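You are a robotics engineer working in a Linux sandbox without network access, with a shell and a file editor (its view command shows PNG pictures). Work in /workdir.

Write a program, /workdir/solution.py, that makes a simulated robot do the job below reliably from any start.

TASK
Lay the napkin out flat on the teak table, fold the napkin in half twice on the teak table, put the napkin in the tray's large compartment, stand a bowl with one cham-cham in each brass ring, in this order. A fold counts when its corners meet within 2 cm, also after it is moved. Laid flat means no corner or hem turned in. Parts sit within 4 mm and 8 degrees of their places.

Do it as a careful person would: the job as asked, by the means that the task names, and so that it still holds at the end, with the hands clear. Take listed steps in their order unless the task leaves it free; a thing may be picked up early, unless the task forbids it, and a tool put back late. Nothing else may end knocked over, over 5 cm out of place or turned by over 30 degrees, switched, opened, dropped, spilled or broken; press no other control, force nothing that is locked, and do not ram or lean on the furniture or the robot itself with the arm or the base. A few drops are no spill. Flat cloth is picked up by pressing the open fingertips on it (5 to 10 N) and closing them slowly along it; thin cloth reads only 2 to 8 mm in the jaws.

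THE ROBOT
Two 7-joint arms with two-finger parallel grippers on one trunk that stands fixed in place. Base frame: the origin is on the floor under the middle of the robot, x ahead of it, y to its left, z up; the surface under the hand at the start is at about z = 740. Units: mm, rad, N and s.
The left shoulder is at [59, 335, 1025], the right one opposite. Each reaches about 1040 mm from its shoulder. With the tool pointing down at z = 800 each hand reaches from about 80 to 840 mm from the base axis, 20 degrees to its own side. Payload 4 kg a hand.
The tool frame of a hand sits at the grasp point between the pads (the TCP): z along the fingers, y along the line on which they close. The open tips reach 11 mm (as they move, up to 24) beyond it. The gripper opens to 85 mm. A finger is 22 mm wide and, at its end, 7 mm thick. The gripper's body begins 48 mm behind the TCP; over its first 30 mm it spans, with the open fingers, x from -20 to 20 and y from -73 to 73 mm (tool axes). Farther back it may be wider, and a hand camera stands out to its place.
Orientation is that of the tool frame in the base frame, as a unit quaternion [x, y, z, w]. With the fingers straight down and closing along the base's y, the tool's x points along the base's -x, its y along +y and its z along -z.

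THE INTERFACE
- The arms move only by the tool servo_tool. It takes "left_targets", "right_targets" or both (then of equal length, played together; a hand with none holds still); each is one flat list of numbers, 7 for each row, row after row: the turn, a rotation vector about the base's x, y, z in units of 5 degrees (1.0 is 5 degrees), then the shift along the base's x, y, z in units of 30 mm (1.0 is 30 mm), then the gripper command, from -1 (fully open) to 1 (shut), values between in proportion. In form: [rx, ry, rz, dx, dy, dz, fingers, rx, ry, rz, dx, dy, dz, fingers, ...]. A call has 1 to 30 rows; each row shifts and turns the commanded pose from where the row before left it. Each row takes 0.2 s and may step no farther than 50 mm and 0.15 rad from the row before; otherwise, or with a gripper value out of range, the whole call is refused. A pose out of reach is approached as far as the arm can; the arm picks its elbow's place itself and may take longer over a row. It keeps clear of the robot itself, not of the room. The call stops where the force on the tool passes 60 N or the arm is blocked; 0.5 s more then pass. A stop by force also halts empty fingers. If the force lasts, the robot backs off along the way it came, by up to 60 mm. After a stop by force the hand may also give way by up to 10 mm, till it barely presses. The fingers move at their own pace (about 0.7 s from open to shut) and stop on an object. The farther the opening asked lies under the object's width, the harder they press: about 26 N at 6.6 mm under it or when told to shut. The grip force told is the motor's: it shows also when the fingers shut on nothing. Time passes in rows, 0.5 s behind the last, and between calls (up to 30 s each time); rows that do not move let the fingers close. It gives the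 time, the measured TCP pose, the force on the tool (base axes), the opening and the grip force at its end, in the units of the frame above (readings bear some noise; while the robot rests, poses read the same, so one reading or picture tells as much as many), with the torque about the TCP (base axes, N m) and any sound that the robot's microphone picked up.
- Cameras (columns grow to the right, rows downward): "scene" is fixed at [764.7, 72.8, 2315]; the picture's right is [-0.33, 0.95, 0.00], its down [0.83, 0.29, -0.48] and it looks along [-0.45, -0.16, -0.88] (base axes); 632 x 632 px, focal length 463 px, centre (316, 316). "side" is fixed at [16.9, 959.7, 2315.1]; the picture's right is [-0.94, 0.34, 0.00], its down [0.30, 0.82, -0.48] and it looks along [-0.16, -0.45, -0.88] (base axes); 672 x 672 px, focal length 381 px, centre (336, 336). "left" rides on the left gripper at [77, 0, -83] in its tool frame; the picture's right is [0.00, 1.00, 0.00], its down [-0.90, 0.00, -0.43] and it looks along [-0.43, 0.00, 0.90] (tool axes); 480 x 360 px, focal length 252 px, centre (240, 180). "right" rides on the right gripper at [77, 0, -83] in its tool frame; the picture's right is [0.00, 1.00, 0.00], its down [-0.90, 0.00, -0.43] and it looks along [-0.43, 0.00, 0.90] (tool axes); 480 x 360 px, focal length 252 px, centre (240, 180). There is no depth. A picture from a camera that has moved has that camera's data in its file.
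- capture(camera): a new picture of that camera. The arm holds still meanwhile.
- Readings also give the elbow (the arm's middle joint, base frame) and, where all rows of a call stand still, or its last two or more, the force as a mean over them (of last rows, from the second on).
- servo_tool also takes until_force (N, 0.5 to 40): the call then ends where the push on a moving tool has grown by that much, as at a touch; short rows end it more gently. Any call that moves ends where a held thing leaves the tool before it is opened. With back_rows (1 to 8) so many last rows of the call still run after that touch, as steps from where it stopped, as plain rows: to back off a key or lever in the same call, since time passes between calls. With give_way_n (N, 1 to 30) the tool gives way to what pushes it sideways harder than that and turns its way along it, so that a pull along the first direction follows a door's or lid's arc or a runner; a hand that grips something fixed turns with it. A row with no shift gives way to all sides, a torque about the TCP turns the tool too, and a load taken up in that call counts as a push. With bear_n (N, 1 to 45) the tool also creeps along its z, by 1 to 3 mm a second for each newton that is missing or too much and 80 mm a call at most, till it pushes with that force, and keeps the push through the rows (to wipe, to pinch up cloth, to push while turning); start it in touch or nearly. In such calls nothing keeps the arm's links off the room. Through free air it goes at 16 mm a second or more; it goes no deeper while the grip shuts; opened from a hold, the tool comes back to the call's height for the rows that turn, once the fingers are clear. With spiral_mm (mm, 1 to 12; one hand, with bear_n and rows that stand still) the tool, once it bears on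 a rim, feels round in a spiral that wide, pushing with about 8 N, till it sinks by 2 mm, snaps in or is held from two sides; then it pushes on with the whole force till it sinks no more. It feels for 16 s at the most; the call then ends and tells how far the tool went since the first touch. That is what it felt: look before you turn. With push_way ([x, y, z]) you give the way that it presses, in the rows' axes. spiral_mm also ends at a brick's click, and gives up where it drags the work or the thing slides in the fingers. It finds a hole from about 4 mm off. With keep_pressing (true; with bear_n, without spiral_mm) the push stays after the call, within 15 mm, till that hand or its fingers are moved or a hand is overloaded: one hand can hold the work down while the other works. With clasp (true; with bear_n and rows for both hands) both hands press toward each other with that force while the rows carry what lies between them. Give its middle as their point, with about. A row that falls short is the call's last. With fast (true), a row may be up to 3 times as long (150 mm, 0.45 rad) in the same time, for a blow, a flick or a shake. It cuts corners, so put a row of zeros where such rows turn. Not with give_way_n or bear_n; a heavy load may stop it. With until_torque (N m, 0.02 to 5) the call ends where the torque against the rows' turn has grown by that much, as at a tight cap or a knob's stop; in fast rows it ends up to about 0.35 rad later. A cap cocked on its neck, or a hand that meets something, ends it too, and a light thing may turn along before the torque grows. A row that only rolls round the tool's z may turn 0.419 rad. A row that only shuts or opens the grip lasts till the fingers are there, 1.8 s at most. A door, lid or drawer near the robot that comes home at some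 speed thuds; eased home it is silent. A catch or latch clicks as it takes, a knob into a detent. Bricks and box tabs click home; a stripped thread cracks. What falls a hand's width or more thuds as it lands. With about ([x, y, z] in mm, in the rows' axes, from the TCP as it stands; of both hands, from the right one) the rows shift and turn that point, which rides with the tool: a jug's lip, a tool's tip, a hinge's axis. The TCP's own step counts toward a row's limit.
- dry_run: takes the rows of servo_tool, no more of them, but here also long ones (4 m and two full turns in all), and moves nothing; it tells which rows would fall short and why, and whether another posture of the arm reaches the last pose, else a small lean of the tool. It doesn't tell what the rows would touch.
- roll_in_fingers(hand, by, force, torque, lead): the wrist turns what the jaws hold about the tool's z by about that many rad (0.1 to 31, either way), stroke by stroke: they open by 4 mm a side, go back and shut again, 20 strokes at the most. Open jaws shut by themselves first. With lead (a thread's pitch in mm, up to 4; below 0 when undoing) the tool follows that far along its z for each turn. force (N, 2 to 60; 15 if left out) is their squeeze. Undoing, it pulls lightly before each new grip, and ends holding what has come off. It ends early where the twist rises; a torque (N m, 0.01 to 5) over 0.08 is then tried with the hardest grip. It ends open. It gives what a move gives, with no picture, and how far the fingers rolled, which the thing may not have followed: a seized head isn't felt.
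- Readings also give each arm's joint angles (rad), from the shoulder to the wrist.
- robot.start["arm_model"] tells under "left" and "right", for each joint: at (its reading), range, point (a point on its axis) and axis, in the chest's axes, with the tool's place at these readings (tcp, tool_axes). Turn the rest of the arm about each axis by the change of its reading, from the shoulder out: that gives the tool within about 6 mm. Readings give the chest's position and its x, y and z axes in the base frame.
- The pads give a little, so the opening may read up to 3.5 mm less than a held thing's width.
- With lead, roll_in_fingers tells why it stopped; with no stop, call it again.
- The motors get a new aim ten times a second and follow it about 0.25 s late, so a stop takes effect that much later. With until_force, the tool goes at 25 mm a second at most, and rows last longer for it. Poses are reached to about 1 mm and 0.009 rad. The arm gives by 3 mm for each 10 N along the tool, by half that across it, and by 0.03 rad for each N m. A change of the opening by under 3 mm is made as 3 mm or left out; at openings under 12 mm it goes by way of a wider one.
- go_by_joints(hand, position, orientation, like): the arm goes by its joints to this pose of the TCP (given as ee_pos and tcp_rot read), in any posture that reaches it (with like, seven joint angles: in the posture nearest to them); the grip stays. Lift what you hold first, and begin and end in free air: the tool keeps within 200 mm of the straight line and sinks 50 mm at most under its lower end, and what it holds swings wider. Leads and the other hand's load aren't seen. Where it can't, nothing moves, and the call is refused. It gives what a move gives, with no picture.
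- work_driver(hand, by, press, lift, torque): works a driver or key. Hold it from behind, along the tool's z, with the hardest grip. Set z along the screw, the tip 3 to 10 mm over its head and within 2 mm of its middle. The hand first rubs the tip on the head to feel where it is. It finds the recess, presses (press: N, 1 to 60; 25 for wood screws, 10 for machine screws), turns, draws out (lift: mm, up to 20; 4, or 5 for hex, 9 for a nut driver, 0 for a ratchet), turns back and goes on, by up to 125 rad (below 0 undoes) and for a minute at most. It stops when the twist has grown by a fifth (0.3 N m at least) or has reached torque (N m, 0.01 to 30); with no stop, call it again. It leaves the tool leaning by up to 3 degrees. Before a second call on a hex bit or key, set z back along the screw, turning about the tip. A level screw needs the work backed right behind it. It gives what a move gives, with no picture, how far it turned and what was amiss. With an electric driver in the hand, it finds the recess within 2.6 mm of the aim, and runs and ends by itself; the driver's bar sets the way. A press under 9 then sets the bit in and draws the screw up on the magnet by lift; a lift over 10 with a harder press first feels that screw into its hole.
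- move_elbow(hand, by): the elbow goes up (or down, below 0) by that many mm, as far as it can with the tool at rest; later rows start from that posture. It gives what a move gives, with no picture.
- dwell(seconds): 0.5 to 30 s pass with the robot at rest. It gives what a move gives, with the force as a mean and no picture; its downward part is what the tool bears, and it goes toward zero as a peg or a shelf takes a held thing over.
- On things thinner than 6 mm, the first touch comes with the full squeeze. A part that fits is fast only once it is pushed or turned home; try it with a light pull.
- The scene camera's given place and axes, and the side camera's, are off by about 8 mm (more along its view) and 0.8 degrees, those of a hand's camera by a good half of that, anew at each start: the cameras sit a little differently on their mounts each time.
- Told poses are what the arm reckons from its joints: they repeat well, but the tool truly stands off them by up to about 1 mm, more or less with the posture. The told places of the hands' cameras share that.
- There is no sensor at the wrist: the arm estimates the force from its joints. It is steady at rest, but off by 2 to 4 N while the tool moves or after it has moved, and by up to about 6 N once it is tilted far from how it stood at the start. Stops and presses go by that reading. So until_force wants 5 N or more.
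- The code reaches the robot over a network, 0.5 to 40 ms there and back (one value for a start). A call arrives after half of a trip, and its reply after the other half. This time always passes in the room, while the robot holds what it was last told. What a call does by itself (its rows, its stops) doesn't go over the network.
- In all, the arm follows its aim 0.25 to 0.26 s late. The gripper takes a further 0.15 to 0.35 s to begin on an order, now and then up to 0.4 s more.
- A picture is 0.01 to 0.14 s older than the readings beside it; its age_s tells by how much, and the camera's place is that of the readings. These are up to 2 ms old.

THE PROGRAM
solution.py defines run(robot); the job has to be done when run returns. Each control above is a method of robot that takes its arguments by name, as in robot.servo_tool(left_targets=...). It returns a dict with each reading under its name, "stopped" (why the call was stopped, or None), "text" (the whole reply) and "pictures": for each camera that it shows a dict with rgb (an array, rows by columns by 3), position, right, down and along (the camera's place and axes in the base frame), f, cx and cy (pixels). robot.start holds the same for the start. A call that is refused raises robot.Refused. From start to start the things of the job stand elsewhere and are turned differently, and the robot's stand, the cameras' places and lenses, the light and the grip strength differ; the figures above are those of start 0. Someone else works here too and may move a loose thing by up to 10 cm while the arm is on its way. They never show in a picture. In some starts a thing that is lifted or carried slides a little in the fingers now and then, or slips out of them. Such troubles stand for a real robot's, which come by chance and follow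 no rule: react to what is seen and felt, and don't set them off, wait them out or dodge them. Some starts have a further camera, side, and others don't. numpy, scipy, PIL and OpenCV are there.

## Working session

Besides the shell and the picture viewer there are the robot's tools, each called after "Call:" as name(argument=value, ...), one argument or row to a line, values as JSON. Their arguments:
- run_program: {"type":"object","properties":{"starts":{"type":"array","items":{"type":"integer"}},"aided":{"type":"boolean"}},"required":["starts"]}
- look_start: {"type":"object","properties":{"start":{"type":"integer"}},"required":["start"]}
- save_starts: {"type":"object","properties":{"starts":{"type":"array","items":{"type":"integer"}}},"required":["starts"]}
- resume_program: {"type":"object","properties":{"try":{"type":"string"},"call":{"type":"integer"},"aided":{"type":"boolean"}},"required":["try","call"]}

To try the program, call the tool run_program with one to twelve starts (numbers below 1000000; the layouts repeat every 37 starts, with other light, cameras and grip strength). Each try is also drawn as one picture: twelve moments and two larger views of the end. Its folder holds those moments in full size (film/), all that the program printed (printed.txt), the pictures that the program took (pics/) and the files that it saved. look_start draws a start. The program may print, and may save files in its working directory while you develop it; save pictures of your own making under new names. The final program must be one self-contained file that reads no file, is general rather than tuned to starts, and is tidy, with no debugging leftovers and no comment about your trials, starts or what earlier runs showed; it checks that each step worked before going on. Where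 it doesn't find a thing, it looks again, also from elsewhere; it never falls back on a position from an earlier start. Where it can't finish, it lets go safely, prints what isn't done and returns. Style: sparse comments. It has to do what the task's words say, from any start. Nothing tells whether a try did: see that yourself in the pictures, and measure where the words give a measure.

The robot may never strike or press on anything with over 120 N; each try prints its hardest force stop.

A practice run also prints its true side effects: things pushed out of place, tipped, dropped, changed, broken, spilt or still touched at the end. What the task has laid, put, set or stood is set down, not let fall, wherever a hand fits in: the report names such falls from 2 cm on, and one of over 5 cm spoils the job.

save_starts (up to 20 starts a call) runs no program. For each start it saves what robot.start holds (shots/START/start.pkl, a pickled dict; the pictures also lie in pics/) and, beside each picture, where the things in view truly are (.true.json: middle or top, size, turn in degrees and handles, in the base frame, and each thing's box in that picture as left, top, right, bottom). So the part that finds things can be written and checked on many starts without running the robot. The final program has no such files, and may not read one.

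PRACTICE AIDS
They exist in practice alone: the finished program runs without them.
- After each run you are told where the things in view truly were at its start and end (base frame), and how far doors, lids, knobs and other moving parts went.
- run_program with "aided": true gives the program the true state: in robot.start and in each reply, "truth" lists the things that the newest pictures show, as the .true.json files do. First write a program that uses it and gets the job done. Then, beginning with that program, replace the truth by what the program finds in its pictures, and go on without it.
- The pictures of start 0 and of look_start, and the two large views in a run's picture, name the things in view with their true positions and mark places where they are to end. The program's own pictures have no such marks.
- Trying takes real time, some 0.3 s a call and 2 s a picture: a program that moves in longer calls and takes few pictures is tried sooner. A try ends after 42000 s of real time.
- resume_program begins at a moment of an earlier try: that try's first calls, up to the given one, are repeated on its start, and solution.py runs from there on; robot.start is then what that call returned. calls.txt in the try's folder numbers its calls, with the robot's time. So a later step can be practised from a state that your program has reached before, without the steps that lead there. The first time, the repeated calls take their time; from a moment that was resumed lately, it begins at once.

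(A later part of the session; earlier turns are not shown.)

```bash
cd /workdir; cat dev/p1.py
```

```text
"""Lay out and fold the napkin, put it in the tray, and serve two bowls of cham-cham."""
import contextlib
import itertools

import cv2
import numpy as np
from scipy import ndimage
from scipy.optimize import minimize
from scipy.spatial.transform import Rotation

TABLE, TABLE_SIZE = 740.0, np.array([580.0, 955.0])
NAPKIN, FIRST_STRIPE = 310.0, 31.0
TRAY_FLOOR, TRAY_RIM, TRAY_SIZE = TABLE + 4, TABLE + 18, (310.0, 210.0)
RING_TOP, RING_INNER, RING_OUTER = TABLE + 8, 36.0, 41.0
BOWL_RADIUS, BOWL_HEIGHT = 37.5, 28.0
PLATE_RADIUS, PLATE_RIM, PLATE_FLOOR = 70.0, TABLE + 16, TABLE + 5
SWEET_LENGTH, SWEET_WIDTH, SWEET_HEIGHT = 46.0, 24.0, 20.0

HANDS = ('left', 'right')
SIDE = {'left': 1, 'right': -1}
OTHER = {'left': 'right', 'right': 'left'}
SHOULDER = {hand: np.array([59.0, 335.0 * side, 1025.0]) for hand, side in SIDE.items()}
CAMERA_AT = np.array([77.0, 0.0, -83.0])
CAMERA_AXES = np.array([[0, 1, 0], [-0.9027, 0, -0.4302], [-0.4302, 0, 0.9027]])
UPPER_ARM, FOREARM, WRIST = 420.8, 314.4, 309.5
DOWN = Rotation.from_quat([0, 1, 0, 0])
OPEN = 85.0
CLEAR, CARRY = TABLE + 100, 38.0
CLOTH, LANE = TABLE + 1.4, 355.0
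FINGER, PINCH, PRESS = 22.0, 46.0, 7.5
HANGING, HALF_HANGING, QUARTER_HANGING = 256.0, 136.0, 190.0
TRIES = 4


class Trouble(Exception):
    """A step did not work out."""


def norm(v):
    return float(np.linalg.norm(v))


def unit(v):
    return np.asarray(v, float) / (norm(v) + 1e-9)


def heading(v):
    return float(np.degrees(np.arctan2(v[1], v[0])))


def way(degrees):
    return np.array([np.cos(np.radians(degrees)), np.sin(np.radians(degrees))])


def wrapped(degrees):
    return (degrees + 180) % 360 - 180


def left_of(v):
    return np.array([-v[1], v[0]])


# ---------------------------------------------------------------- pictures

def mount_offset(picture):
    """Shift (mm) and roll (rad) of a hand camera on its mount, from the edges of the open pads."""
    edges = [((11, 44, 6), (11, 44, -23.5), (0, 1, 0), 2), ((11, 49.2, -2), (11, 49.2, -23.5), (0, -1, 0), 2),
             ((11, 45, -25.5), (11, 48.2, -25.5), (0, 0, 1), 2), ((11, 43, 8.7), (11, 44, 8.7), (0, 0, 1), 0),
             ((-11, 42.5, 4), (-11, 42.5, -20), (-1, 0, 0), 0), ((7, 42.5, 11.8), (-6, 42.5, 11.8), (0, 0, 1), 0)]
    pairs, channels = [], []
    for (start, end, brighter, channel), side in itertools.product(edges, (1, -1)):
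        line = np.linspace(start, end, 8)
        pairs.append(np.stack([line + 0.5 * np.array(brighter), line - 0.5 * np.array(brighter)]) * (1, side, 1))
        channels += [channel] * 8
    points = (np.concatenate(pairs, 1) - CAMERA_AT) @ CAMERA_AXES.T
    root = np.sqrt(picture['rgb'].astype(np.float32))

    def contrast(image, guesses, enough):
        seen = points - guesses[:, None, None, :3]
        u, v = np.moveaxis(seen[..., :2] / seen[..., 2:] * picture['f'], -1, 0)
        roll = guesses[:, 3, None, None] / 200
        where = [picture['cy'] - 0.5 + v + roll * u, picture['cx'] - 0.5 + u - roll * v, np.broadcast_to(channels, u.shape)]
        level = ndimage.map_coordinates(image, where, order=1)
        return np.tanh((level[:, 0] - level[:, 1]) / enough).mean(1)

    grid = np.mgrid[-11:12, -11:12, -18:19:2, 0:1].reshape(4, -1).T.astype(float)
    likely = -0.004 * ((grid[:, :3] / (3, 3, 6)) ** 2).sum(1)
    best = grid[np.argmax(contrast(cv2.GaussianBlur(root, (0, 0), 1.5), grid, 0.5) + likely)]
    fine = cv2.GaussianBlur(root, (0, 0), 0.8)
    best = minimize(lambda guess: -contrast(fine, guess[None], 20)[0], best, method='Nelder-Mead',
                    options={'initial_simplex': np.vstack([best, best + np.eye(4)]), 'xatol': 0.03, 'fatol': 5e-5}).x
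    return best[:3] - (0, 0, 1), best[3] / 200


class Shot:
    """A picture from a hand camera, with the mount's offset taken out."""

    def __init__(self, picture, offset, past_fingers=False):
        axes = np.array([picture['right'], picture['down'], picture['along']], float)
        self.rgb = picture['rgb'].astype(np.float32)
        self.centre = np.array(picture['position']) + offset[0] @ axes
        self.axes = Rotation.from_rotvec([0, 0, offset[1]]).as_matrix() @ axes
        self.f, self.cx, self.cy = picture['f'], picture['cx'], picture['cy']
        self.past_fingers = past_fingers

    def sample(self, points):
        """The colours at these points, and which of them are in view and clear of the open fingers."""
        seen = (points - self.centre) @ self.axes.T
        u, v = np.moveaxis(seen[..., :2] / np.maximum(seen[..., 2:], 1) * self.f, -1, 0)
        inside = (abs(u) < self.cx - 2) & (abs(v) < self.cy - 2)
        clear = (v < 25 + 0.5 * np.maximum(abs(u) - 135, 0)) | ((abs(u) < 64) & (v < 130)) | self.past_fingers
        colours = cv2.remap(self.rgb, (u + self.cx - 0.5).astype(np.float32), (v + self.cy - 0.5).astype(np.float32),
                            cv2.INTER_CUBIC)
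        return np.maximum(colours, 0), inside & clear


class Plan:
    """The level z seen from straight above, put together from shots. Rows run along x, columns along y."""

    def __init__(self, shots, z, centre, half, scale):
        size = np.broadcast_to(2 * np.asarray(half) / scale, 2).astype(int)
        self.shots, self.scale, self.origin = shots, scale, np.asarray(centre[:2], float) - half
        self.xy = self.origin + scale * np.moveaxis(np.mgrid[:size[0], :size[1]], 0, -1)
        points = np.dstack([self.xy, np.full(size, z)])
        self.rgb, best = np.zeros((*size, 3), np.float32), np.zeros(size)
        for shot in shots:
            colours, clear = shot.sample(points)
            shared = clear & (best > 0)
            pale = shared & np.all([rgb.min(-1) > 0.5 * rgb.max(-1) + 10 for rgb in (colours, self.rgb)], 0)
            shared = pale if pale.sum() * scale ** 2 > 6000 else shared
            if shared.sum() > 500:
                colours *= np.median((self.rgb[shared] + 4) / (colours[shared] + 4), 0)
            steepness = clear * (shot.centre[2] - z) / np.linalg.norm(points - shot.centre, axis=-1)
            self.rgb[steepness > best] = colours[steepness > best]
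            best = np.maximum(best, steepness)
        self.seen = best > 0
        level = np.log(self.blur(self.rgb, 1.0) + 4)
        self.red, self.yellow, self.light = level[..., 0] - level[..., 1], level[..., 1] - level[..., 2], level[..., 1]
        self.woody = np.minimum(self.red, self.yellow)
        self.teal = self.seen & (self.red < -0.3)
        self.cream = np.clip((self.yellow - self.red) / 0.2, 0, 1.2) * (self.red < 0.36) * ~self.teal
        self.brass = self.seen * np.clip((self.yellow - np.maximum(self.red, 0) - 0.1) / 0.3, 0, 1)

    def blur(self, image, mm):
        return cv2.GaussianBlur(image.astype(np.float32), (0, 0), mm / self.scale)

    def disc(self, mm):
        width = 2 * max(1, round(mm / self.scale)) + 1
        return cv2.getStructuringElement(cv2.MORPH_ELLIPSE, (width, width))

    def shape(self, mask, operation, mm):
        return cv2.morphologyEx(mask.astype(np.uint8), operation, self.disc(mm)) > 0

    def within(self, centre, radius):
        return np.linalg.norm(self.xy - centre, axis=-1) < radius

    def at(self, image, points):
        index = (np.asarray(points) - self.origin) / self.scale
        return ndimage.map_coordinates(image.astype(np.float32), np.moveaxis(index, -1, 0), order=1)

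    def peaks(self, score, least, apart):
        found, score = [], score.copy()
        while score.max() > least:
            index = np.unravel_index(np.argmax(score), score.shape)
            found.append(self.xy[index])
            score[self.within(self.xy[index], apart)] = least
        return found

    def ovals(self, length, width, headings=(0,), fill=None):
        """For each heading and centre, how well an oval with these half axes runs along edges and encloses the fill."""
        root = self.blur(np.sqrt(self.rgb), max(0.8, 0.7 * self.scale))
        gx, gy = (np.gradient(root, axis=axis) for axis in (0, 1))
        gain = self.shape(self.seen, cv2.MORPH_ERODE, 3 * self.scale) / ((gx ** 2 + gy ** 2).sum(-1) + 0.25)
        edges = ((gx + 1j * gy) ** 2).sum(-1) * gain
        reach = int(length / self.scale) + 6
        grid = self.scale * np.moveaxis(np.mgrid[-reach:reach + 1, -reach:reach + 1], 0, -1)
        scores = []
        for along in map(way, headings):
            level = np.linalg.norm(grid @ np.array([along / length, left_of(along) / width]).T, axis=-1)
            normal = np.gradient(level, axis=0) + 1j * np.gradient(level, axis=1) + 1e-9
            outside = (level - 1) / abs(normal)
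            band = np.exp(-0.5 * outside ** 2)
            turn = band * (normal / abs(normal)) ** 2 / band.sum()
            scores.append(correlate(edges.real, turn.real) + correlate(edges.imag, turn.imag))
            if fill is not None:
                inner, outer = outside < 0, (outside > 0) & (outside < 5)
                scores[-1] += correlate(fill, inner / inner.sum() - outer / outer.sum())
        return np.array(scores)

    def stripe(self, point, across):
        """The middle of the napkin's stripe that runs past a point, or the point itself where none shows."""
        offsets = np.arange(-28, 28, 0.25)
        band = point + offsets[:, None, None] * across + np.outer(np.arange(-9, 10), left_of(across))
        profile = np.median(self.at(self.red - self.yellow, band), 1)
        profile = (ndimage.gaussian_filter1d(profile, 10) - ndimage.gaussian_filter1d(profile, 32)) * (abs(offsets) < 20)
        return point + offsets[np.argmax(profile)] * across * (profile.max() > 0.015)

    def share(self, mask, radius):
        """For each centre, the share of a disc that the mask covers."""
        return correlate(mask & self.seen, self.disc(radius) / self.disc(radius).sum())


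def correlate(image, kernel):
    return cv2.filter2D(image.astype(np.float32), -1, kernel, borderType=cv2.BORDER_CONSTANT)


def largest(mask, weight=None):
    labels, count = ndimage.label(mask)
    if not count:
        return mask
    return labels == 1 + np.argmax(ndimage.sum(mask if weight is None else weight, labels, range(1, count + 1)))


def find_table(plan):
    """Lower and upper corner of the teak top: the box of its size that holds the most light wood."""
    wood = plan.seen & (plan.woody > 0.2)
    if wood.sum() * plan.scale ** 2 < 40000:
        return None
    wood &= plan.light > np.percentile(plan.light[wood], 70) - 0.65
    wood &= plan.woody > 0.5 * np.median(plan.woody[wood])
    score = ndimage.uniform_filter(wood - 0.3 * plan.seen, np.round(TABLE_SIZE / plan.scale).astype(int), mode='constant')
    return plan.xy[score > score.max() - 0.001].mean(0) + np.outer((-0.5, 0.5), TABLE_SIZE)


def find_tray(plan, allowed):
    """Lower and upper corner of the tray's rim. Its floor may be white with glare, so the walls have to do."""
    walls = plan.shape(plan.seen & allowed & (plan.red < -0.25), cv2.MORPH_OPEN, 1.5)
    tray = walls & largest(plan.shape(walls, cv2.MORPH_DILATE, 9))
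    if not tray.any() or abs(np.ptp(plan.xy[tray], axis=0) - TRAY_SIZE).max() > 18:
        return None
    return np.array([plan.xy[tray].min(0), plan.xy[tray].max(0)])


def find_rings(plan):
    reach = int((RING_OUTER + 6) / plan.scale)
    radius = plan.scale * np.hypot(*np.mgrid[-reach:reach + 1, -reach:reach + 1])
    ring = (radius > RING_INNER) & (radius < RING_OUTER)
    around = (abs(radius - RING_INNER + 3) < 2) | (abs(radius - RING_OUTER - 3) < 2)
    score = correlate(plan.blur(plan.brass, 0.8), ring / ring.sum() - around / around.sum())
    return plan.peaks(score, 0.25, 2 * RING_OUTER)


def find_dishes(plan, radius, allowed=True):
    """Centres of round grey or white dishes, the clearest first. An empty ring in glare is none."""
    grey = plan.share((plan.red < 0.3) & ~plan.teal & (plan.light > 3), radius - 4)
    around = plan.share(plan.brass > 0.5, 45) - 0.44 * plan.share(plan.brass > 0.5, 30)
    wood, sweet = plan.share(plan.red > 0.3, radius + 25), plan.share(plan.cream > 0.5, 18)
    return [centre for centre in plan.peaks(plan.ovals(radius, radius)[0] * (grey > 0.4) * allowed, 0.4, 1.7 * radius)
            if plan.at(grey, [centre]) > 0.6 and plan.at((around < 0.1) | (wood > 0.3) | (sweet > 0.3), [centre])]


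def find_sweets(plan, allowed=True):
    """Centre and heading of each cham-cham, the clearest first."""
    headings = np.arange(0, 180, 6)
    scores = plan.ovals(SWEET_LENGTH / 2, SWEET_WIDTH / 2, headings, plan.cream)
    best = scores.max(0) * (plan.share(plan.cream > 0.4, 8) > 0.7) * allowed
    return [(centre, headings[np.argmax([plan.at(score, [centre])[0] for score in scores])])
            for centre in plan.peaks(best, 0.85, SWEET_WIDTH - 2)]


class Corner:
    """A tip of the napkin's outline: its place, the ways its two edges leave it, and how like a true corner it is."""

    def __init__(self, index, place, ahead, back):
        self.index, self.place, self.ahead, self.back = index, place, ahead, back
        self.inward = unit(left_of(ahead) - left_of(back))
        self.angle = float(np.degrees(np.arccos(np.clip(ahead @ back, -1, 1))))
        self.square = self.pattern = 0.0

    @property
    def clean(self):
        return self.square > 0.7 and self.pattern > 0.64

    @property
    def likeness(self):
        return self.square + max(self.pattern, 0)


class Cloth:
    """The napkin as it lies in a plan."""

    def __init__(self, plan, allowed):
        self.plan = plan
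        pale = plan.seen & allowed & (plan.red > -0.2) & (plan.light > 2.6)
        pink = plan.red - plan.yellow
        stripes = pale & (pink > 0.03) & (plan.woody < 0.35)
        weight = pale & (plan.red > -0.05) & (pink > -0.3)
        pink = np.maximum(pink - plan.blur(pink * weight, 9) / (plan.blur(weight, 9) + 1e-3), 0) * weight
        stripes &= plan.blur(pink, 1.3) > 0.09
        core = largest(plan.shape(pale & (plan.woody < 0.3), cv2.MORPH_OPEN, 4), stripes)
        if (core & stripes).sum() * plan.scale ** 2 < 300:
            raise Trouble('the napkin is not in view')
        around = plan.shape(stripes & core, cv2.MORPH_DILATE, 5)
        white = np.median(plan.woody[around])
        self.mask = self.grow(around & (plan.woody < white + 0.07) & (plan.red > white - 0.1), ~pale, white)
        self.pink = plan.blur(np.minimum(pink, 0.14) * self.mask, 1.5)
        self.area = self.mask.sum() * plan.scale ** 2
        self.centre = plan.xy[self.mask].mean(0)
        self.whole = not (plan.shape(self.mask, cv2.MORPH_DILATE, 4) & ~np.pad(plan.seen[1:-1, 1:-1], 1)).any()
        self.outline = self.trace()
        self.corners = self.find_corners()

    def grow(self, seeds, barred, white):
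        """Floods from the stripes and from plain wood and tray, so that glare beside the cloth is left out."""
        plan = self.plan
        plain = (plan.woody > white + 0.23) | (plan.red < white - 0.2)
        markers = np.where(barred | plan.shape(plain, cv2.MORPH_ERODE, 2), 1, 2 * seeds)
        relief = np.dstack([250 * plan.woody + 60, 70 * np.log(plan.blur(plan.rgb[..., 2], 1) + 4) - 150, 0 * plan.woody])
        flooded = cv2.watershed(np.clip(relief, 0, 255).astype(np.uint8), markers.astype(np.int32))
        mask = plan.blur(np.select([flooded == 2, flooded < 0], [1, 0.5]), 1.2) > 0.5
        return ndimage.binary_fill_holes(largest(plan.shape(mask, cv2.MORPH_OPEN, 2), seeds))

    def trace(self):
        """The outline, counterclockwise, a point for each millimetre."""
        contour = max(cv2.findContours(self.mask.astype(np.uint8), cv2.RETR_EXTERNAL, cv2.CHAIN_APPROX_NONE)[0], key=len)
        points = self.plan.origin + self.plan.scale * contour[:, 0, ::-1]
        if cv2.contourArea(points.astype(np.float32), oriented=True) < 0:
            points = points[::-1]
        points = ndimage.gaussian_filter1d(points, 1.0, axis=0, mode='wrap')
        run = np.r_[0, np.cumsum(np.linalg.norm(np.diff(points, axis=0), axis=1))]
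        return np.column_stack([np.interp(np.arange(0, run[-1]), run, column) for column in points.T])

    def find_corners(self):
        outline = self.outline
        ahead, back = np.roll(outline, -14, 0) - outline, np.roll(outline, 14, 0) - outline
        inner = np.degrees(np.arctan2(back[:, 1], back[:, 0]) - np.arctan2(ahead[:, 1], ahead[:, 0])) % 360
        tips = list(np.flatnonzero((inner < 140) & (inner == ndimage.minimum_filter1d(inner, 25, mode='wrap'))))
        for farthest in np.argmax(outline @ way(np.arange(45, 360, 90)), 0):
            if all(norm(outline[farthest] - outline[tip]) > 40 for tip in tips):
                tips.append(farthest)
        corners = []
        for index in tips:
            arms = [np.take(outline, index + sign * np.arange(5, 26), 0, mode='wrap') for sign in (1, -1)]
            ways = [unit(arm[10:].mean(0) - arm[:11].mean(0)) for arm in arms]
            normals = np.array([left_of(w) for w in ways])
            place = np.linalg.lstsq(normals, [n @ arm.mean(0) for n, arm in zip(normals, arms)], rcond=None)[0]
            corner = Corner(index, place if norm(place - outline[index]) < 7 else outline[index], *ways)
            self.judge(corner)
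            corners.append(corner)
        return corners

    def judge(self, corner):
        """Compares the outline with a right angle, and the stripes with those of a true corner."""
        sides = np.array([way(heading(corner.inward) + turn) for turn in (-45, 45)])
        grid = np.moveaxis(np.mgrid[-13:28:2, -13:28:2], 0, -1)
        cloth, quadrant = self.plan.at(self.mask, corner.place + grid @ sides), (grid > 0).all(-1)
        weight = np.exp(-np.linalg.norm(grid, axis=-1) / 15)
        corner.square = 1 - (weight * abs(cloth - quadrant)).sum() / (weight * quadrant).sum()
        sides = np.array([way(heading(corner.inward) + turn * np.clip(corner.angle, 76, 104)) for turn in (-0.5, 0.5)])
        grid = np.moveaxis(np.mgrid[4:52:2, 4:52:2], 0, -1)
        seen = (self.plan.at(self.pink, corner.place + grid @ sides) + 1e-6 * grid[..., 0]).ravel()
        corner.pattern = max(np.corrcoef(seen, np.exp(-0.5 * ((grid - stripes) / 4) ** 2).sum(-1).ravel())[0, 1]
                             for stripes in itertools.product(FIRST_STRIPE + np.array([-4, -1, 2, 5]), repeat=2))

    def quadrangle(self):
        """The corners near right, far right, far left and near left, by lines fitted to the sides."""
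        box = cv2.boxPoints(cv2.minAreaRect(self.outline.astype(np.float32)))
        if cv2.contourArea(box, oriented=True) < 0:
            box = box[::-1]
        box = np.roll(box, -np.argmax((np.roll(box, -1, 0) - box)[:, 0] / np.linalg.norm(np.roll(box, -1, 0) - box, axis=1)), 0)
        sides = np.roll(box, -1, 0) - box
        gaps = np.array([(self.outline - start) @ left_of(unit(side)) for start, side in zip(box, sides)])
        lines = []
        for k in range(4):
            points = self.outline[np.argmin(gaps, 0) == k]
            line = cv2.fitLine(points.astype(np.float32), cv2.DIST_HUBER, 0, 0.01, 0.01).ravel()
            lines.append((left_of(line[:2]), left_of(line[:2]) @ line[2:]))
        return np.array([np.linalg.lstsq([lines[k - 1][0], lines[k][0]], [lines[k - 1][1], lines[k][1]], rcond=None)[0]
                         for k in range(4)])

    def measures(self, short, long, spare):
        """Whether the napkin fills a rectangle of this size and stands out by no more than so much."""
        sides = np.sort(cv2.minAreaRect(self.outline.astype(np.float32))[1]) - (short, long)
        return self.whole and sides.min() > -10 and sides.max() < spare and self.area > 0.92 * short * long

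    def skew(self):
        corners = self.quadrangle()
        return heading(corners[1:3].sum(0) - corners[::3].sum(0))

    def lies_flat(self):
        tips = [min(self.corners, key=lambda tip: norm(tip.place - corner)) for corner in self.quadrangle()]
        sides = np.array([norm(tips[k].place - tips[k - 1].place) for k in range(4)])
        diagonals = [norm(tips[k].place - tips[k + 2].place) for k in range(2)]
        return (self.whole and self.area > 0.98 * NAPKIN ** 2 and abs(sides - NAPKIN - 1).max() < 15
                and np.ptp(diagonals) < 26 and all(tip.square > 0.68 and tip.pattern > 0.55 for tip in tips))
```

```bash
cd /workdir; cat dev/p2.py; cat dev/tail.py dev/x15.py dev/xc.py dev/mk.sh dev/emb.py
```

```text
# ---------------------------------------------------------------- arms

def pose(xy, z, yaw, width, lean=(0, 0)):
    """Place of the fingertips, turn about the vertical, lean of the fingers toward x and y (degrees), and opening."""
    return np.array([xy[0], xy[1], z, yaw, lean[0], lean[1], width], float)


def changed(p, shift=(0, 0), z=None, width=None):
    return pose(p[:2] + shift, p[2] if z is None else z, p[3], p[6] if width is None else width, p[4:6])


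def tool_frame(p):
    turn = Rotation.from_rotvec(np.radians([p[5], -p[4], 0])) * Rotation.from_euler('z', p[3], degrees=True) * DOWN
    beyond = np.sqrt(57 ** 2 - (p[6] / 2 - 6.3) ** 2) - 32.7
    return p[:3] - beyond * turn.apply([0, 0, 1]), turn


def posture(hand, p):
    """Joint angles for a pose with the elbow up, or None where the pose is out of easy reach."""
    tcp, turn = tool_frame(p)
    fingers = turn.apply([0, 0, 1])
    wrist = tcp - WRIST * fingers - SHOULDER[hand]
    span = norm(wrist)
    if not 265 < span < 716:
        return None
    upper = np.arccos(wrist[2] / span) - np.arccos((UPPER_ARM ** 2 + span ** 2 - FOREARM ** 2) / (2 * UPPER_ARM * span))
    elbow = np.arccos((span ** 2 - UPPER_ARM ** 2 - FOREARM ** 2) / (2 * UPPER_ARM * FOREARM))
    bend = np.arccos(np.clip(np.append(np.sin(upper + elbow) * unit(wrist[:2]), np.cos(upper + elbow)) @ fingers, -1, 1))
    if bend > np.radians(107):
        return None
    swing, roll = SIDE[hand] * np.radians([heading(wrist), p[3] - heading(wrist)])
    return np.array([-swing, upper, 0, elbow, 0, bend, np.pi - roll])


def reaches(hand, p):
    return posture(hand, p) is not None


def leaned(hand, p, along=None, most=66):
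    """The pose with the least extra lean that brings it into reach."""
    along = unit(p[:2] - SHOULDER[hand][:2]) if along is None else along
    for lean in sorted(range(-most, most + 1, 2), key=abs):
        tried = pose(p, p[2], p[3], p[6], p[4:6] + lean * along)
        if reaches(hand, tried):
            return tried
    raise Trouble(f'a place is out of the {hand} hand\'s reach')


def yaws(hand, xy, yaw, period):
    """All turns of that kind that the wrist can take at this place."""
    outward = heading(np.asarray(xy[:2]) - SHOULDER[hand][:2])
    return [turn for turn in yaw % period + np.arange(-720, 720, period) if 12 < SIDE[hand] * (turn - outward) < 348]


def nearest(values, to):
    return min(values, key=lambda value: norm(value - to))


def view(hand, at, distance, yaw):
    """An open hand whose camera has this point in the clear part of its picture, as steeply as the arm allows."""
    outward = unit(at[:2] - SHOULDER[hand][:2])
    for lean in sorted(range(-30, 67, 3), key=abs):
        p = pose((0, 0), 0, yaw, OPEN, lean * outward - 10 * way(yaw))
        tcp, turn = tool_frame(p)
        p[:3] = at - turn.apply(CAMERA_AT + distance * np.array([-0.174, 0, 0.985])) - tcp
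        if reaches(hand, p):
            return p
    raise Trouble(f'the {hand} camera cannot get a place into view')


def aside(hand):
    return leaned(hand, pose((300, 620 * SIDE[hand]), 1030, 100 * SIDE[hand], OPEN))


def foremost(p):
    """How far ahead the hand's camera, fingers or wrist come."""
    tcp, turn = tool_frame(p)
    return tcp[0] + max(turn.apply([CAMERA_AT, (0, 45, 0), (0, -45, 0), (0, 0, -150), (0, 0, -WRIST)])[:, 0] + (32, 20, 20, 55, 55))


def gap_between(first, second):
    """Room between two upright hands, each taken as discs for its wrist, camera and knuckles."""
    radii = np.array([54, 42, 25, 25])
    discs = [p[:2] + np.array([(0, 0), -77 * way(p[3]), 38 * way(p[3] + 90), 38 * way(p[3] - 90)]) for p in (first, second)]
    return (np.linalg.norm(discs[0][:, None] - discs[1], axis=-1) - radii - radii[:, None]).min()


class Arms:
    """Both arms, moved through poses. A leg maps hands to poses; it may also give a step (mm) and a least count of rows."""

    def __init__(self, robot):
        self.robot, self.reading = robot, dict(robot.start)
        self.offsets = {hand: mount_offset(robot.start['pictures'][hand]) for hand in HANDS}
        self.pose = {hand: self.measured(hand, OPEN) for hand in HANDS}
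        self.drift, self.wall = {}, np.inf

    def measured(self, hand, width):
        turn, tcp = Rotation.from_quat(self.reading[hand + '_tcp_rot']), np.array(self.reading[hand + '_ee_pos'])
        fingers = turn.apply([0, 0, 1])
        p = pose((0, 0), 0, 0, width, np.degrees(np.arccos(np.clip(-fingers[2], -1, 1))) * unit(fingers[:2]))
        origin, unturned = tool_frame(p)
        yaw = np.degrees((turn * unturned.inv()).as_rotvec() @ -fingers)
        rough = heading(tcp - WRIST * fingers - SHOULDER[hand])
        rough += SIDE[hand] * (180 - np.degrees(self.reading[hand + '_joint angles'][6]))
        p[:4] = *(tcp - origin), yaw + 360 * round((rough - yaw) / 360)
        return p

    def width(self, hand):
        return self.reading[hand + '_grip_width']

    def force(self, hand):
        return np.array(self.reading[hand + '_ft_force'])

    def look(self, hand, past_fingers=False):
        return Shot(self.robot.capture(camera=hand)['pictures'][hand], self.offsets[hand], past_fingers)

    def move(self, *legs, rest=0):
        hands = [hand for hand in HANDS if any(hand in leg for leg in legs)]
        path = [{hand: self.pose[hand] for hand in hands}]
        for leg in legs:
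            start = path[-1]
            change = {hand: leg.get(hand, start[hand]) - start[hand] for hand in hands}
            shift = max(norm(tool_frame(start[hand] + change[hand])[0] - tool_frame(start[hand])[0]) for hand in hands)
            turn = max(abs(change[hand][3]) + norm(change[hand][4:6]) for hand in hands)
            count = int(np.ceil(max(leg.get('rows', 1), shift / leg.get('step', 43), turn / 8.4)))
            path += [{hand: start[hand] + change[hand] * (k + 1) / count for hand in hands} for k in range(count)]
        if any(foremost(p) > max(self.wall, foremost(path[0][hand])) for poses in path for hand, p in poses.items()):
            raise Trouble('a hand would come too near the wall')
        path += path[-1:] * rest
        for first in range(0, len(path) - 1, 30):
            self.play(path[first:first + 31])
        self.drift.update({hand: 0.7 * (self.reading[hand + '_ee_pos'] - tool_frame(p)[0]).clip(-5, 5)
                           for hand, p in path[-1].items() if rest and p[2] > CLOTH + 20})

    def play(self, path):
        rows = {}
        for hand in path[0]:
            frames = [tool_frame(poses[hand]) for poses in path]
            frames[0] = frames[0][0] + self.drift.pop(hand, 0), frames[0][1]
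            rows[hand + '_targets'] = [
                float(value) for (here, turn), (there, new_turn), poses in zip(frames, frames[1:], path[1:])
                for value in (*(new_turn * turn.inv()).as_rotvec(degrees=True) / 5, *(there - here) / 30,
                              np.clip(1 - 2 * poses[hand][6] / OPEN, -1, 1))]
        self.follow(path[-1], self.robot.servo_tool, **rows)

    def follow(self, targets, control, **arguments):
        try:
            self.reading.update(control(**arguments))
        except self.robot.Refused as refusal:
            raise Trouble(f'a move was refused: {refusal}') from None
        short = any(norm(tool_frame(p)[0] - self.reading[hand + '_ee_pos']) > 12 for hand, p in targets.items())
        if short or self.reading['stopped'] or 'out of reach' in self.reading['text']:
            self.pose.update({hand: self.measured(hand, p[6]) for hand, p in targets.items()})
            raise Trouble(self.reading['stopped'] or 'a hand fell short')
        self.pose.update(targets)

    def route(self, start, targets):
        """Legs along straight lines, leaning where the way leaves easy reach."""
        count = 1 + int(max(norm(p[:3] - start[hand][:3]) for hand, p in targets.items()) / 130)
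        return [{hand: leaned(hand, start[hand] + (p - start[hand]) * (k + 1) / count) for hand, p in targets.items()}
                for k in range(count)]

    def travel(self, targets):
        """Takes empty hands over all that is on the table. A hand with no target steps aside."""
        targets = {hand: targets.get(hand, aside(hand)) for hand in HANDS}

        def high(poses):
            return {hand: leaned(hand, changed(p, z=max(p[2], CLEAR))) for hand, p in poses.items()}

        if min(p[2] for p in self.pose.values()) < CLEAR - 1:
            self.move(high(self.pose))
        above = high(targets)
        try:
            self.move(*self.route(self.pose, above), rest=1)
            astray = [hand for hand in HANDS if abs(self.reading[hand + '_joint angles'][2]) > 1.5]
        except Trouble:
            astray = sorted(HANDS, key=lambda hand: SIDE[hand] * (self.pose[hand][1] - above[hand][1]))
        for hand in astray:
            tcp, turn = tool_frame(above[hand])
            self.drift.pop(hand, None)
            self.follow({hand: above[hand]}, self.robot.go_by_joints, hand=hand, position=tcp.tolist(),
                        orientation=turn.as_quat().tolist(), like=posture(hand, above[hand]).tolist())
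        if astray or min(p[2] for p in targets.values()) < CLEAR:
            self.move(targets, rest=2)


# ======== practice only
import os, pickle, time, traceback, functools
np.set_printoptions(precision=1, suppress=True, linewidth=200)
LOG = open('log.txt', 'w', buffering=1)
RUN, START = int(os.path.basename(os.getcwd()).split('_')[0]), int(os.getcwd().split('start')[-1].split('_')[0])
D = dict(n=0, depth=0, calls=0, truth={}, step='', t=0, scene=None)
def log(*a): print(' ' * D['depth'] + ' '.join(str(x) for x in a), file=LOG)
def meet(q):
    q = np.array(q); return [round(norm(q[i] - q[j])) for i, j in ((0, 1), (1, 2), (2, 3), (3, 0), (0, 2), (1, 3))]
class Proxy:
    def __init__(s, r): s.r = r; s.start = r.start; s.Refused = r.Refused
    def __getattr__(s, name):
        def call(**kw):
            D['calls'] += 1; rep = getattr(s.r, name)(**kw); D['t'] = rep.get('time', D['t'])
            if name == 'capture':
                h = kw['camera']; f = f"cap_{D['n']:03d}_{h}_{D['step']}.pkl"; D['n'] += 1
                pickle.dump(dict(D['arms'].reading, **rep, offsets=D['arms'].offsets), open(f, 'wb'))
                for t in rep.get('truth', []): D['truth'][t['name']] = [u for u in rep['truth'] if u['name'] == t['name']]
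                log(f"#{D['calls']}", f)
            else:
                hs = [h for h in HANDS if h + '_targets' in kw or kw.get('hand') == h]
                odd = [l[:200] for l in rep['text'].split('\n') if 'out of reach' in l or 'sound' in l or 'heard' in l]
                log(f"#{D['calls']}", name[:5], rep['time'], *(f"{h[0]} {np.array(rep[h + '_ee_pos'])} F{np.array(rep[h + '_ft_force'])} w{rep[h + '_grip_width']}/{rep[h + '_grip_force']}" for h in hs), rep['stopped'] or '', odd or '')
            return rep
        return call
def traced(cls, *names):
    for name in names:
        def wrap(f, name=name):
            @functools.wraps(f)
            def g(s, *a, **k):
                if name in ('spread', 'toss', 'fold_first', 'fold_second', 'stow', 'serve') and D['scene']:
                    save = dict(offsets=D['arms'].offsets, pose=D['arms'].pose, **{x: getattr(D['scene'], x) for x in ('table', 'tray', 'plate', 'bowls', 'napkin')})
                    pickle.dump(save, open(f"state_{D['calls']}_{name}.pkl", 'wb'))
                log('>', name, *[x for x in a if isinstance(x, (str, int, float, dict, np.ndarray)) and 'Corner' not in str(x)]); D['depth'] += 1; old = D['step']; D['step'] = name
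                try: r = f(s, *a, **k)
                except Trouble as e: log('TROUBLE', e); D['last'] = name + '!'; raise
                finally: D['depth'] -= 1; D['step'] = old
                T = D['truth']
                if name == 'look_at_napkin':
                    log('= cloth', r.centre, 'area %.3f' % (r.area / NAPKIN ** 2), r.whole, 'flat', r.lies_flat(), 'rect', np.sort(cv2.minAreaRect(r.outline.astype('f'))[1]), 'quad', r.quadrangle().round().astype(int).tolist(), [(k.place.round().astype(int).tolist(), round(float(k.square), 2), round(float(k.pattern), 2)) for k in r.corners])
                    if 'napkin' in T: t = T['napkin'][0]; log('= TRUE', np.array(t['own_corners']).astype(int).tolist(), t['lies_open'], t['top_z'], 'meet', meet(t['own_corners']))
                    D['looks'] = D.get('looks', 0) + 1
                    pickle.dump(dict(rgb=r.plan.rgb.astype('u1'), origin=r.plan.origin, outline=r.outline, corners=[(k.place, k.square, k.pattern) for k in r.corners], truth=T.get('napkin'), after=D.get('last', '') + D.get('tag', '')), open(f"cloth_{D['looks']:02d}.pkl", 'wb'))
                elif name == 'survey':
                    log('= table', s.table.ravel(), 'tray', s.tray.ravel(), 'plate', s.plate, 'bowls', *s.bowls, 'napkin', s.napkin)
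                    log('= TRUE', {n: [t['centre'][:2] for t in T.get(n, [])] for n in ('teal tray', 'sweets plate', 'steel katori bowl')})
                elif name == 'find_bowl': log('= bowl', s.scene.bowls[a[1]], r, 'rings', *s.rings, 'TRUE', [t['centre'] for t in T.get('steel katori bowl', [])])
                elif r is not None and name != 'lay_flat': log('=', r)
                if name in ('spread', 'pull_apart', 'toss', 'fold_first', 'fold_second', 'stow'): D['last'] = name + (str(a[1]) if name == 'spread' else '')
                return r
            return g
        setattr(cls, name, wrap(getattr(cls, name)))
traced(Scene, 'survey', 'look_at_napkin')
traced(Server, 'find_bowl', 'find_loose_sweet', 'fill', 'move_bowl', 'find_places', 'stand', 'serve', 'push_plate', 'put_back')
traced(Folder, 'centred', 'pinch', 'pull_apart', 'spread', 'toss', 'let_go', 'fold_first', 'fold_second', 'stow')
_arms, _scene = Arms.__init__, Scene.__init__
def _a(s, robot): D['arms'] = s; _arms(s, robot)
def _s(s, arms): D['scene'] = s; _scene(s, arms)
Arms.__init__, Scene.__init__ = _a, _s
_run = run
def run(robot):
    t = time.time()
    try: globals().get('trial', _run)(Proxy(robot))
    except Exception as e: log(traceback.format_exc()); print('EXC', repr(e))
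    log('real', round(time.time() - t))
def truth(robot, what, origin=(0, 0, 0)):
    rep = robot.r.capture(camera='scene'); D['calls'] += 1
    t = [t for t in rep.get('truth', []) if t['name'] == 'napkin']
    if t: log('RESULT', what, (np.array(t[0]['own_corners']) - origin).round().astype(int).tolist(), [D['arms'].width(h) for h in HANDS])
def trial(robot):
    global TRIES
    TRIES = 1
    _a, _s = Folder.attempt, Folder.stretch
    def attempt(s, step, cloth):
        D['acts'] = D.get('acts', 0) + 1
        if D['acts'] > 6 and step.__name__ == 'open_up': raise Trouble('enough')
        return _a(s, step, cloth)
    def stretch(s, half, xy, height):
        r = _s(s, half, xy, height); truth(robot, 'hang', (*xy, CLOTH + height)); return r
    Folder.attempt, Folder.stretch = attempt, stretch
    _run(robot)
def truth(robot, what, C=None):
    rep = robot.r.capture(camera='scene'); D['calls'] += 1
    t = [t for t in rep.get('truth', []) if t['name'] == 'napkin']
    if not t: return
    K = np.array(t[0]['own_corners']); m = K.mean(0)[:2]; C = D.get('C', m - (0, 210)) if C is None else C; u = unit(m - C)
    s = f"RESULT {what} max {max(meet(K))} rad {((K[:, :2] - C) @ u).round()} tan {((K[:, :2] - m) @ left_of(u)).round()} z {(K[:, 2] - 740).round()} K {m.round()} w {[D['arms'].width(h) for h in HANDS]}"
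    log(s); print(s)
    return K
def diagonal(cloth, u):
    o = cloth.outline
    for _ in range(3):
        C = o[np.argmin(o @ u)]; r = (o - C) @ u; tip = o[r > r.max() - 55]
        ns = np.array([way(heading(u) + 45), way(heading(u) - 45)])
        u = unit(np.linalg.solve(ns, (tip @ ns.T).max(0)) - C)
    return C, u, r.max()
def vblock(f, robot, hand, tip, u, d, shut, force=3, W=OPEN, keep=False):
    arms = f.arms; spot = tip + (11 - d) * u
    yaw = nearest(yaws(hand, spot, heading(u), 180), arms.pose[hand][3])
    g = upright(hand, pose(spot, TABLE, yaw, W))
    if arms.pose[hand][2] > CLEAR - 1: f.hover({hand: g})
    p = f.press({hand: g}, force)[hand]
    arms.move(*({hand: changed(p, width=w)} for w in np.linspace(W, shut, 2 + int((W - shut) / 6))), rest=2)
    truth(robot, f'  shut d{d} to {shut}'); arms.look(hand)
    if keep: return p
    arms.move({hand: changed(p, z=p[2] + 1.5, width=W), 'rows': 5}, {hand: changed(p, z=p[2] + 30), 'step': 15})
    truth(robot, 'open')
#!/bin/bash
cd /workdir; cat dev/p1.py dev/p2.py dev/p3.py dev/p4.py dev/tail.py "$@" > solution.py; python3 -m py_compile solution.py && wc -l solution.py
# usage: emb.py state.pkl... -> dev/states.py  (states as literals, keyed by (start, call))
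import sys,pickle,base64,re
out={}
for f in sys.argv[1:]:
    s=int(f.split('start')[1].split('/')[0]);out[s]=base64.b64encode(open(f,'rb').read()).decode()
open('/workdir/dev/states.py','w').write('STATES = '+repr(out)+'''
def resumed(robot):
    import base64
    d = pickle.loads(base64.b64decode(STATES[START]))
    arms = Arms.__new__(Arms); arms.robot, arms.reading, arms.offsets, arms.pose = robot, dict(robot.start), d['offsets'], d['pose']; D['arms'] = arms; arms.drift, arms.wall = {}, d['table'][1, 0] + 5
    scene = Scene(arms)
    for k in ('table', 'tray', 'plate', 'bowls', 'napkin'): setattr(scene, k, d[k])
    return scene, Folder(scene, Server(scene))
def side_pose(hand, at, direction, distance=300, lean=60):
    d = way(direction); p = pose((0, 0), 0, nearest([direction + 180 + k * 360 for k in (-1, 0, 1)], 180 * SIDE[hand]), OPEN, lean * d)
    tcp, turn = tool_frame(p)
    p[:3] = at - turn.apply(CAMERA_AT + distance * np.array([-0.174, 0, 0.985])) - tcp
    return p
''')
```

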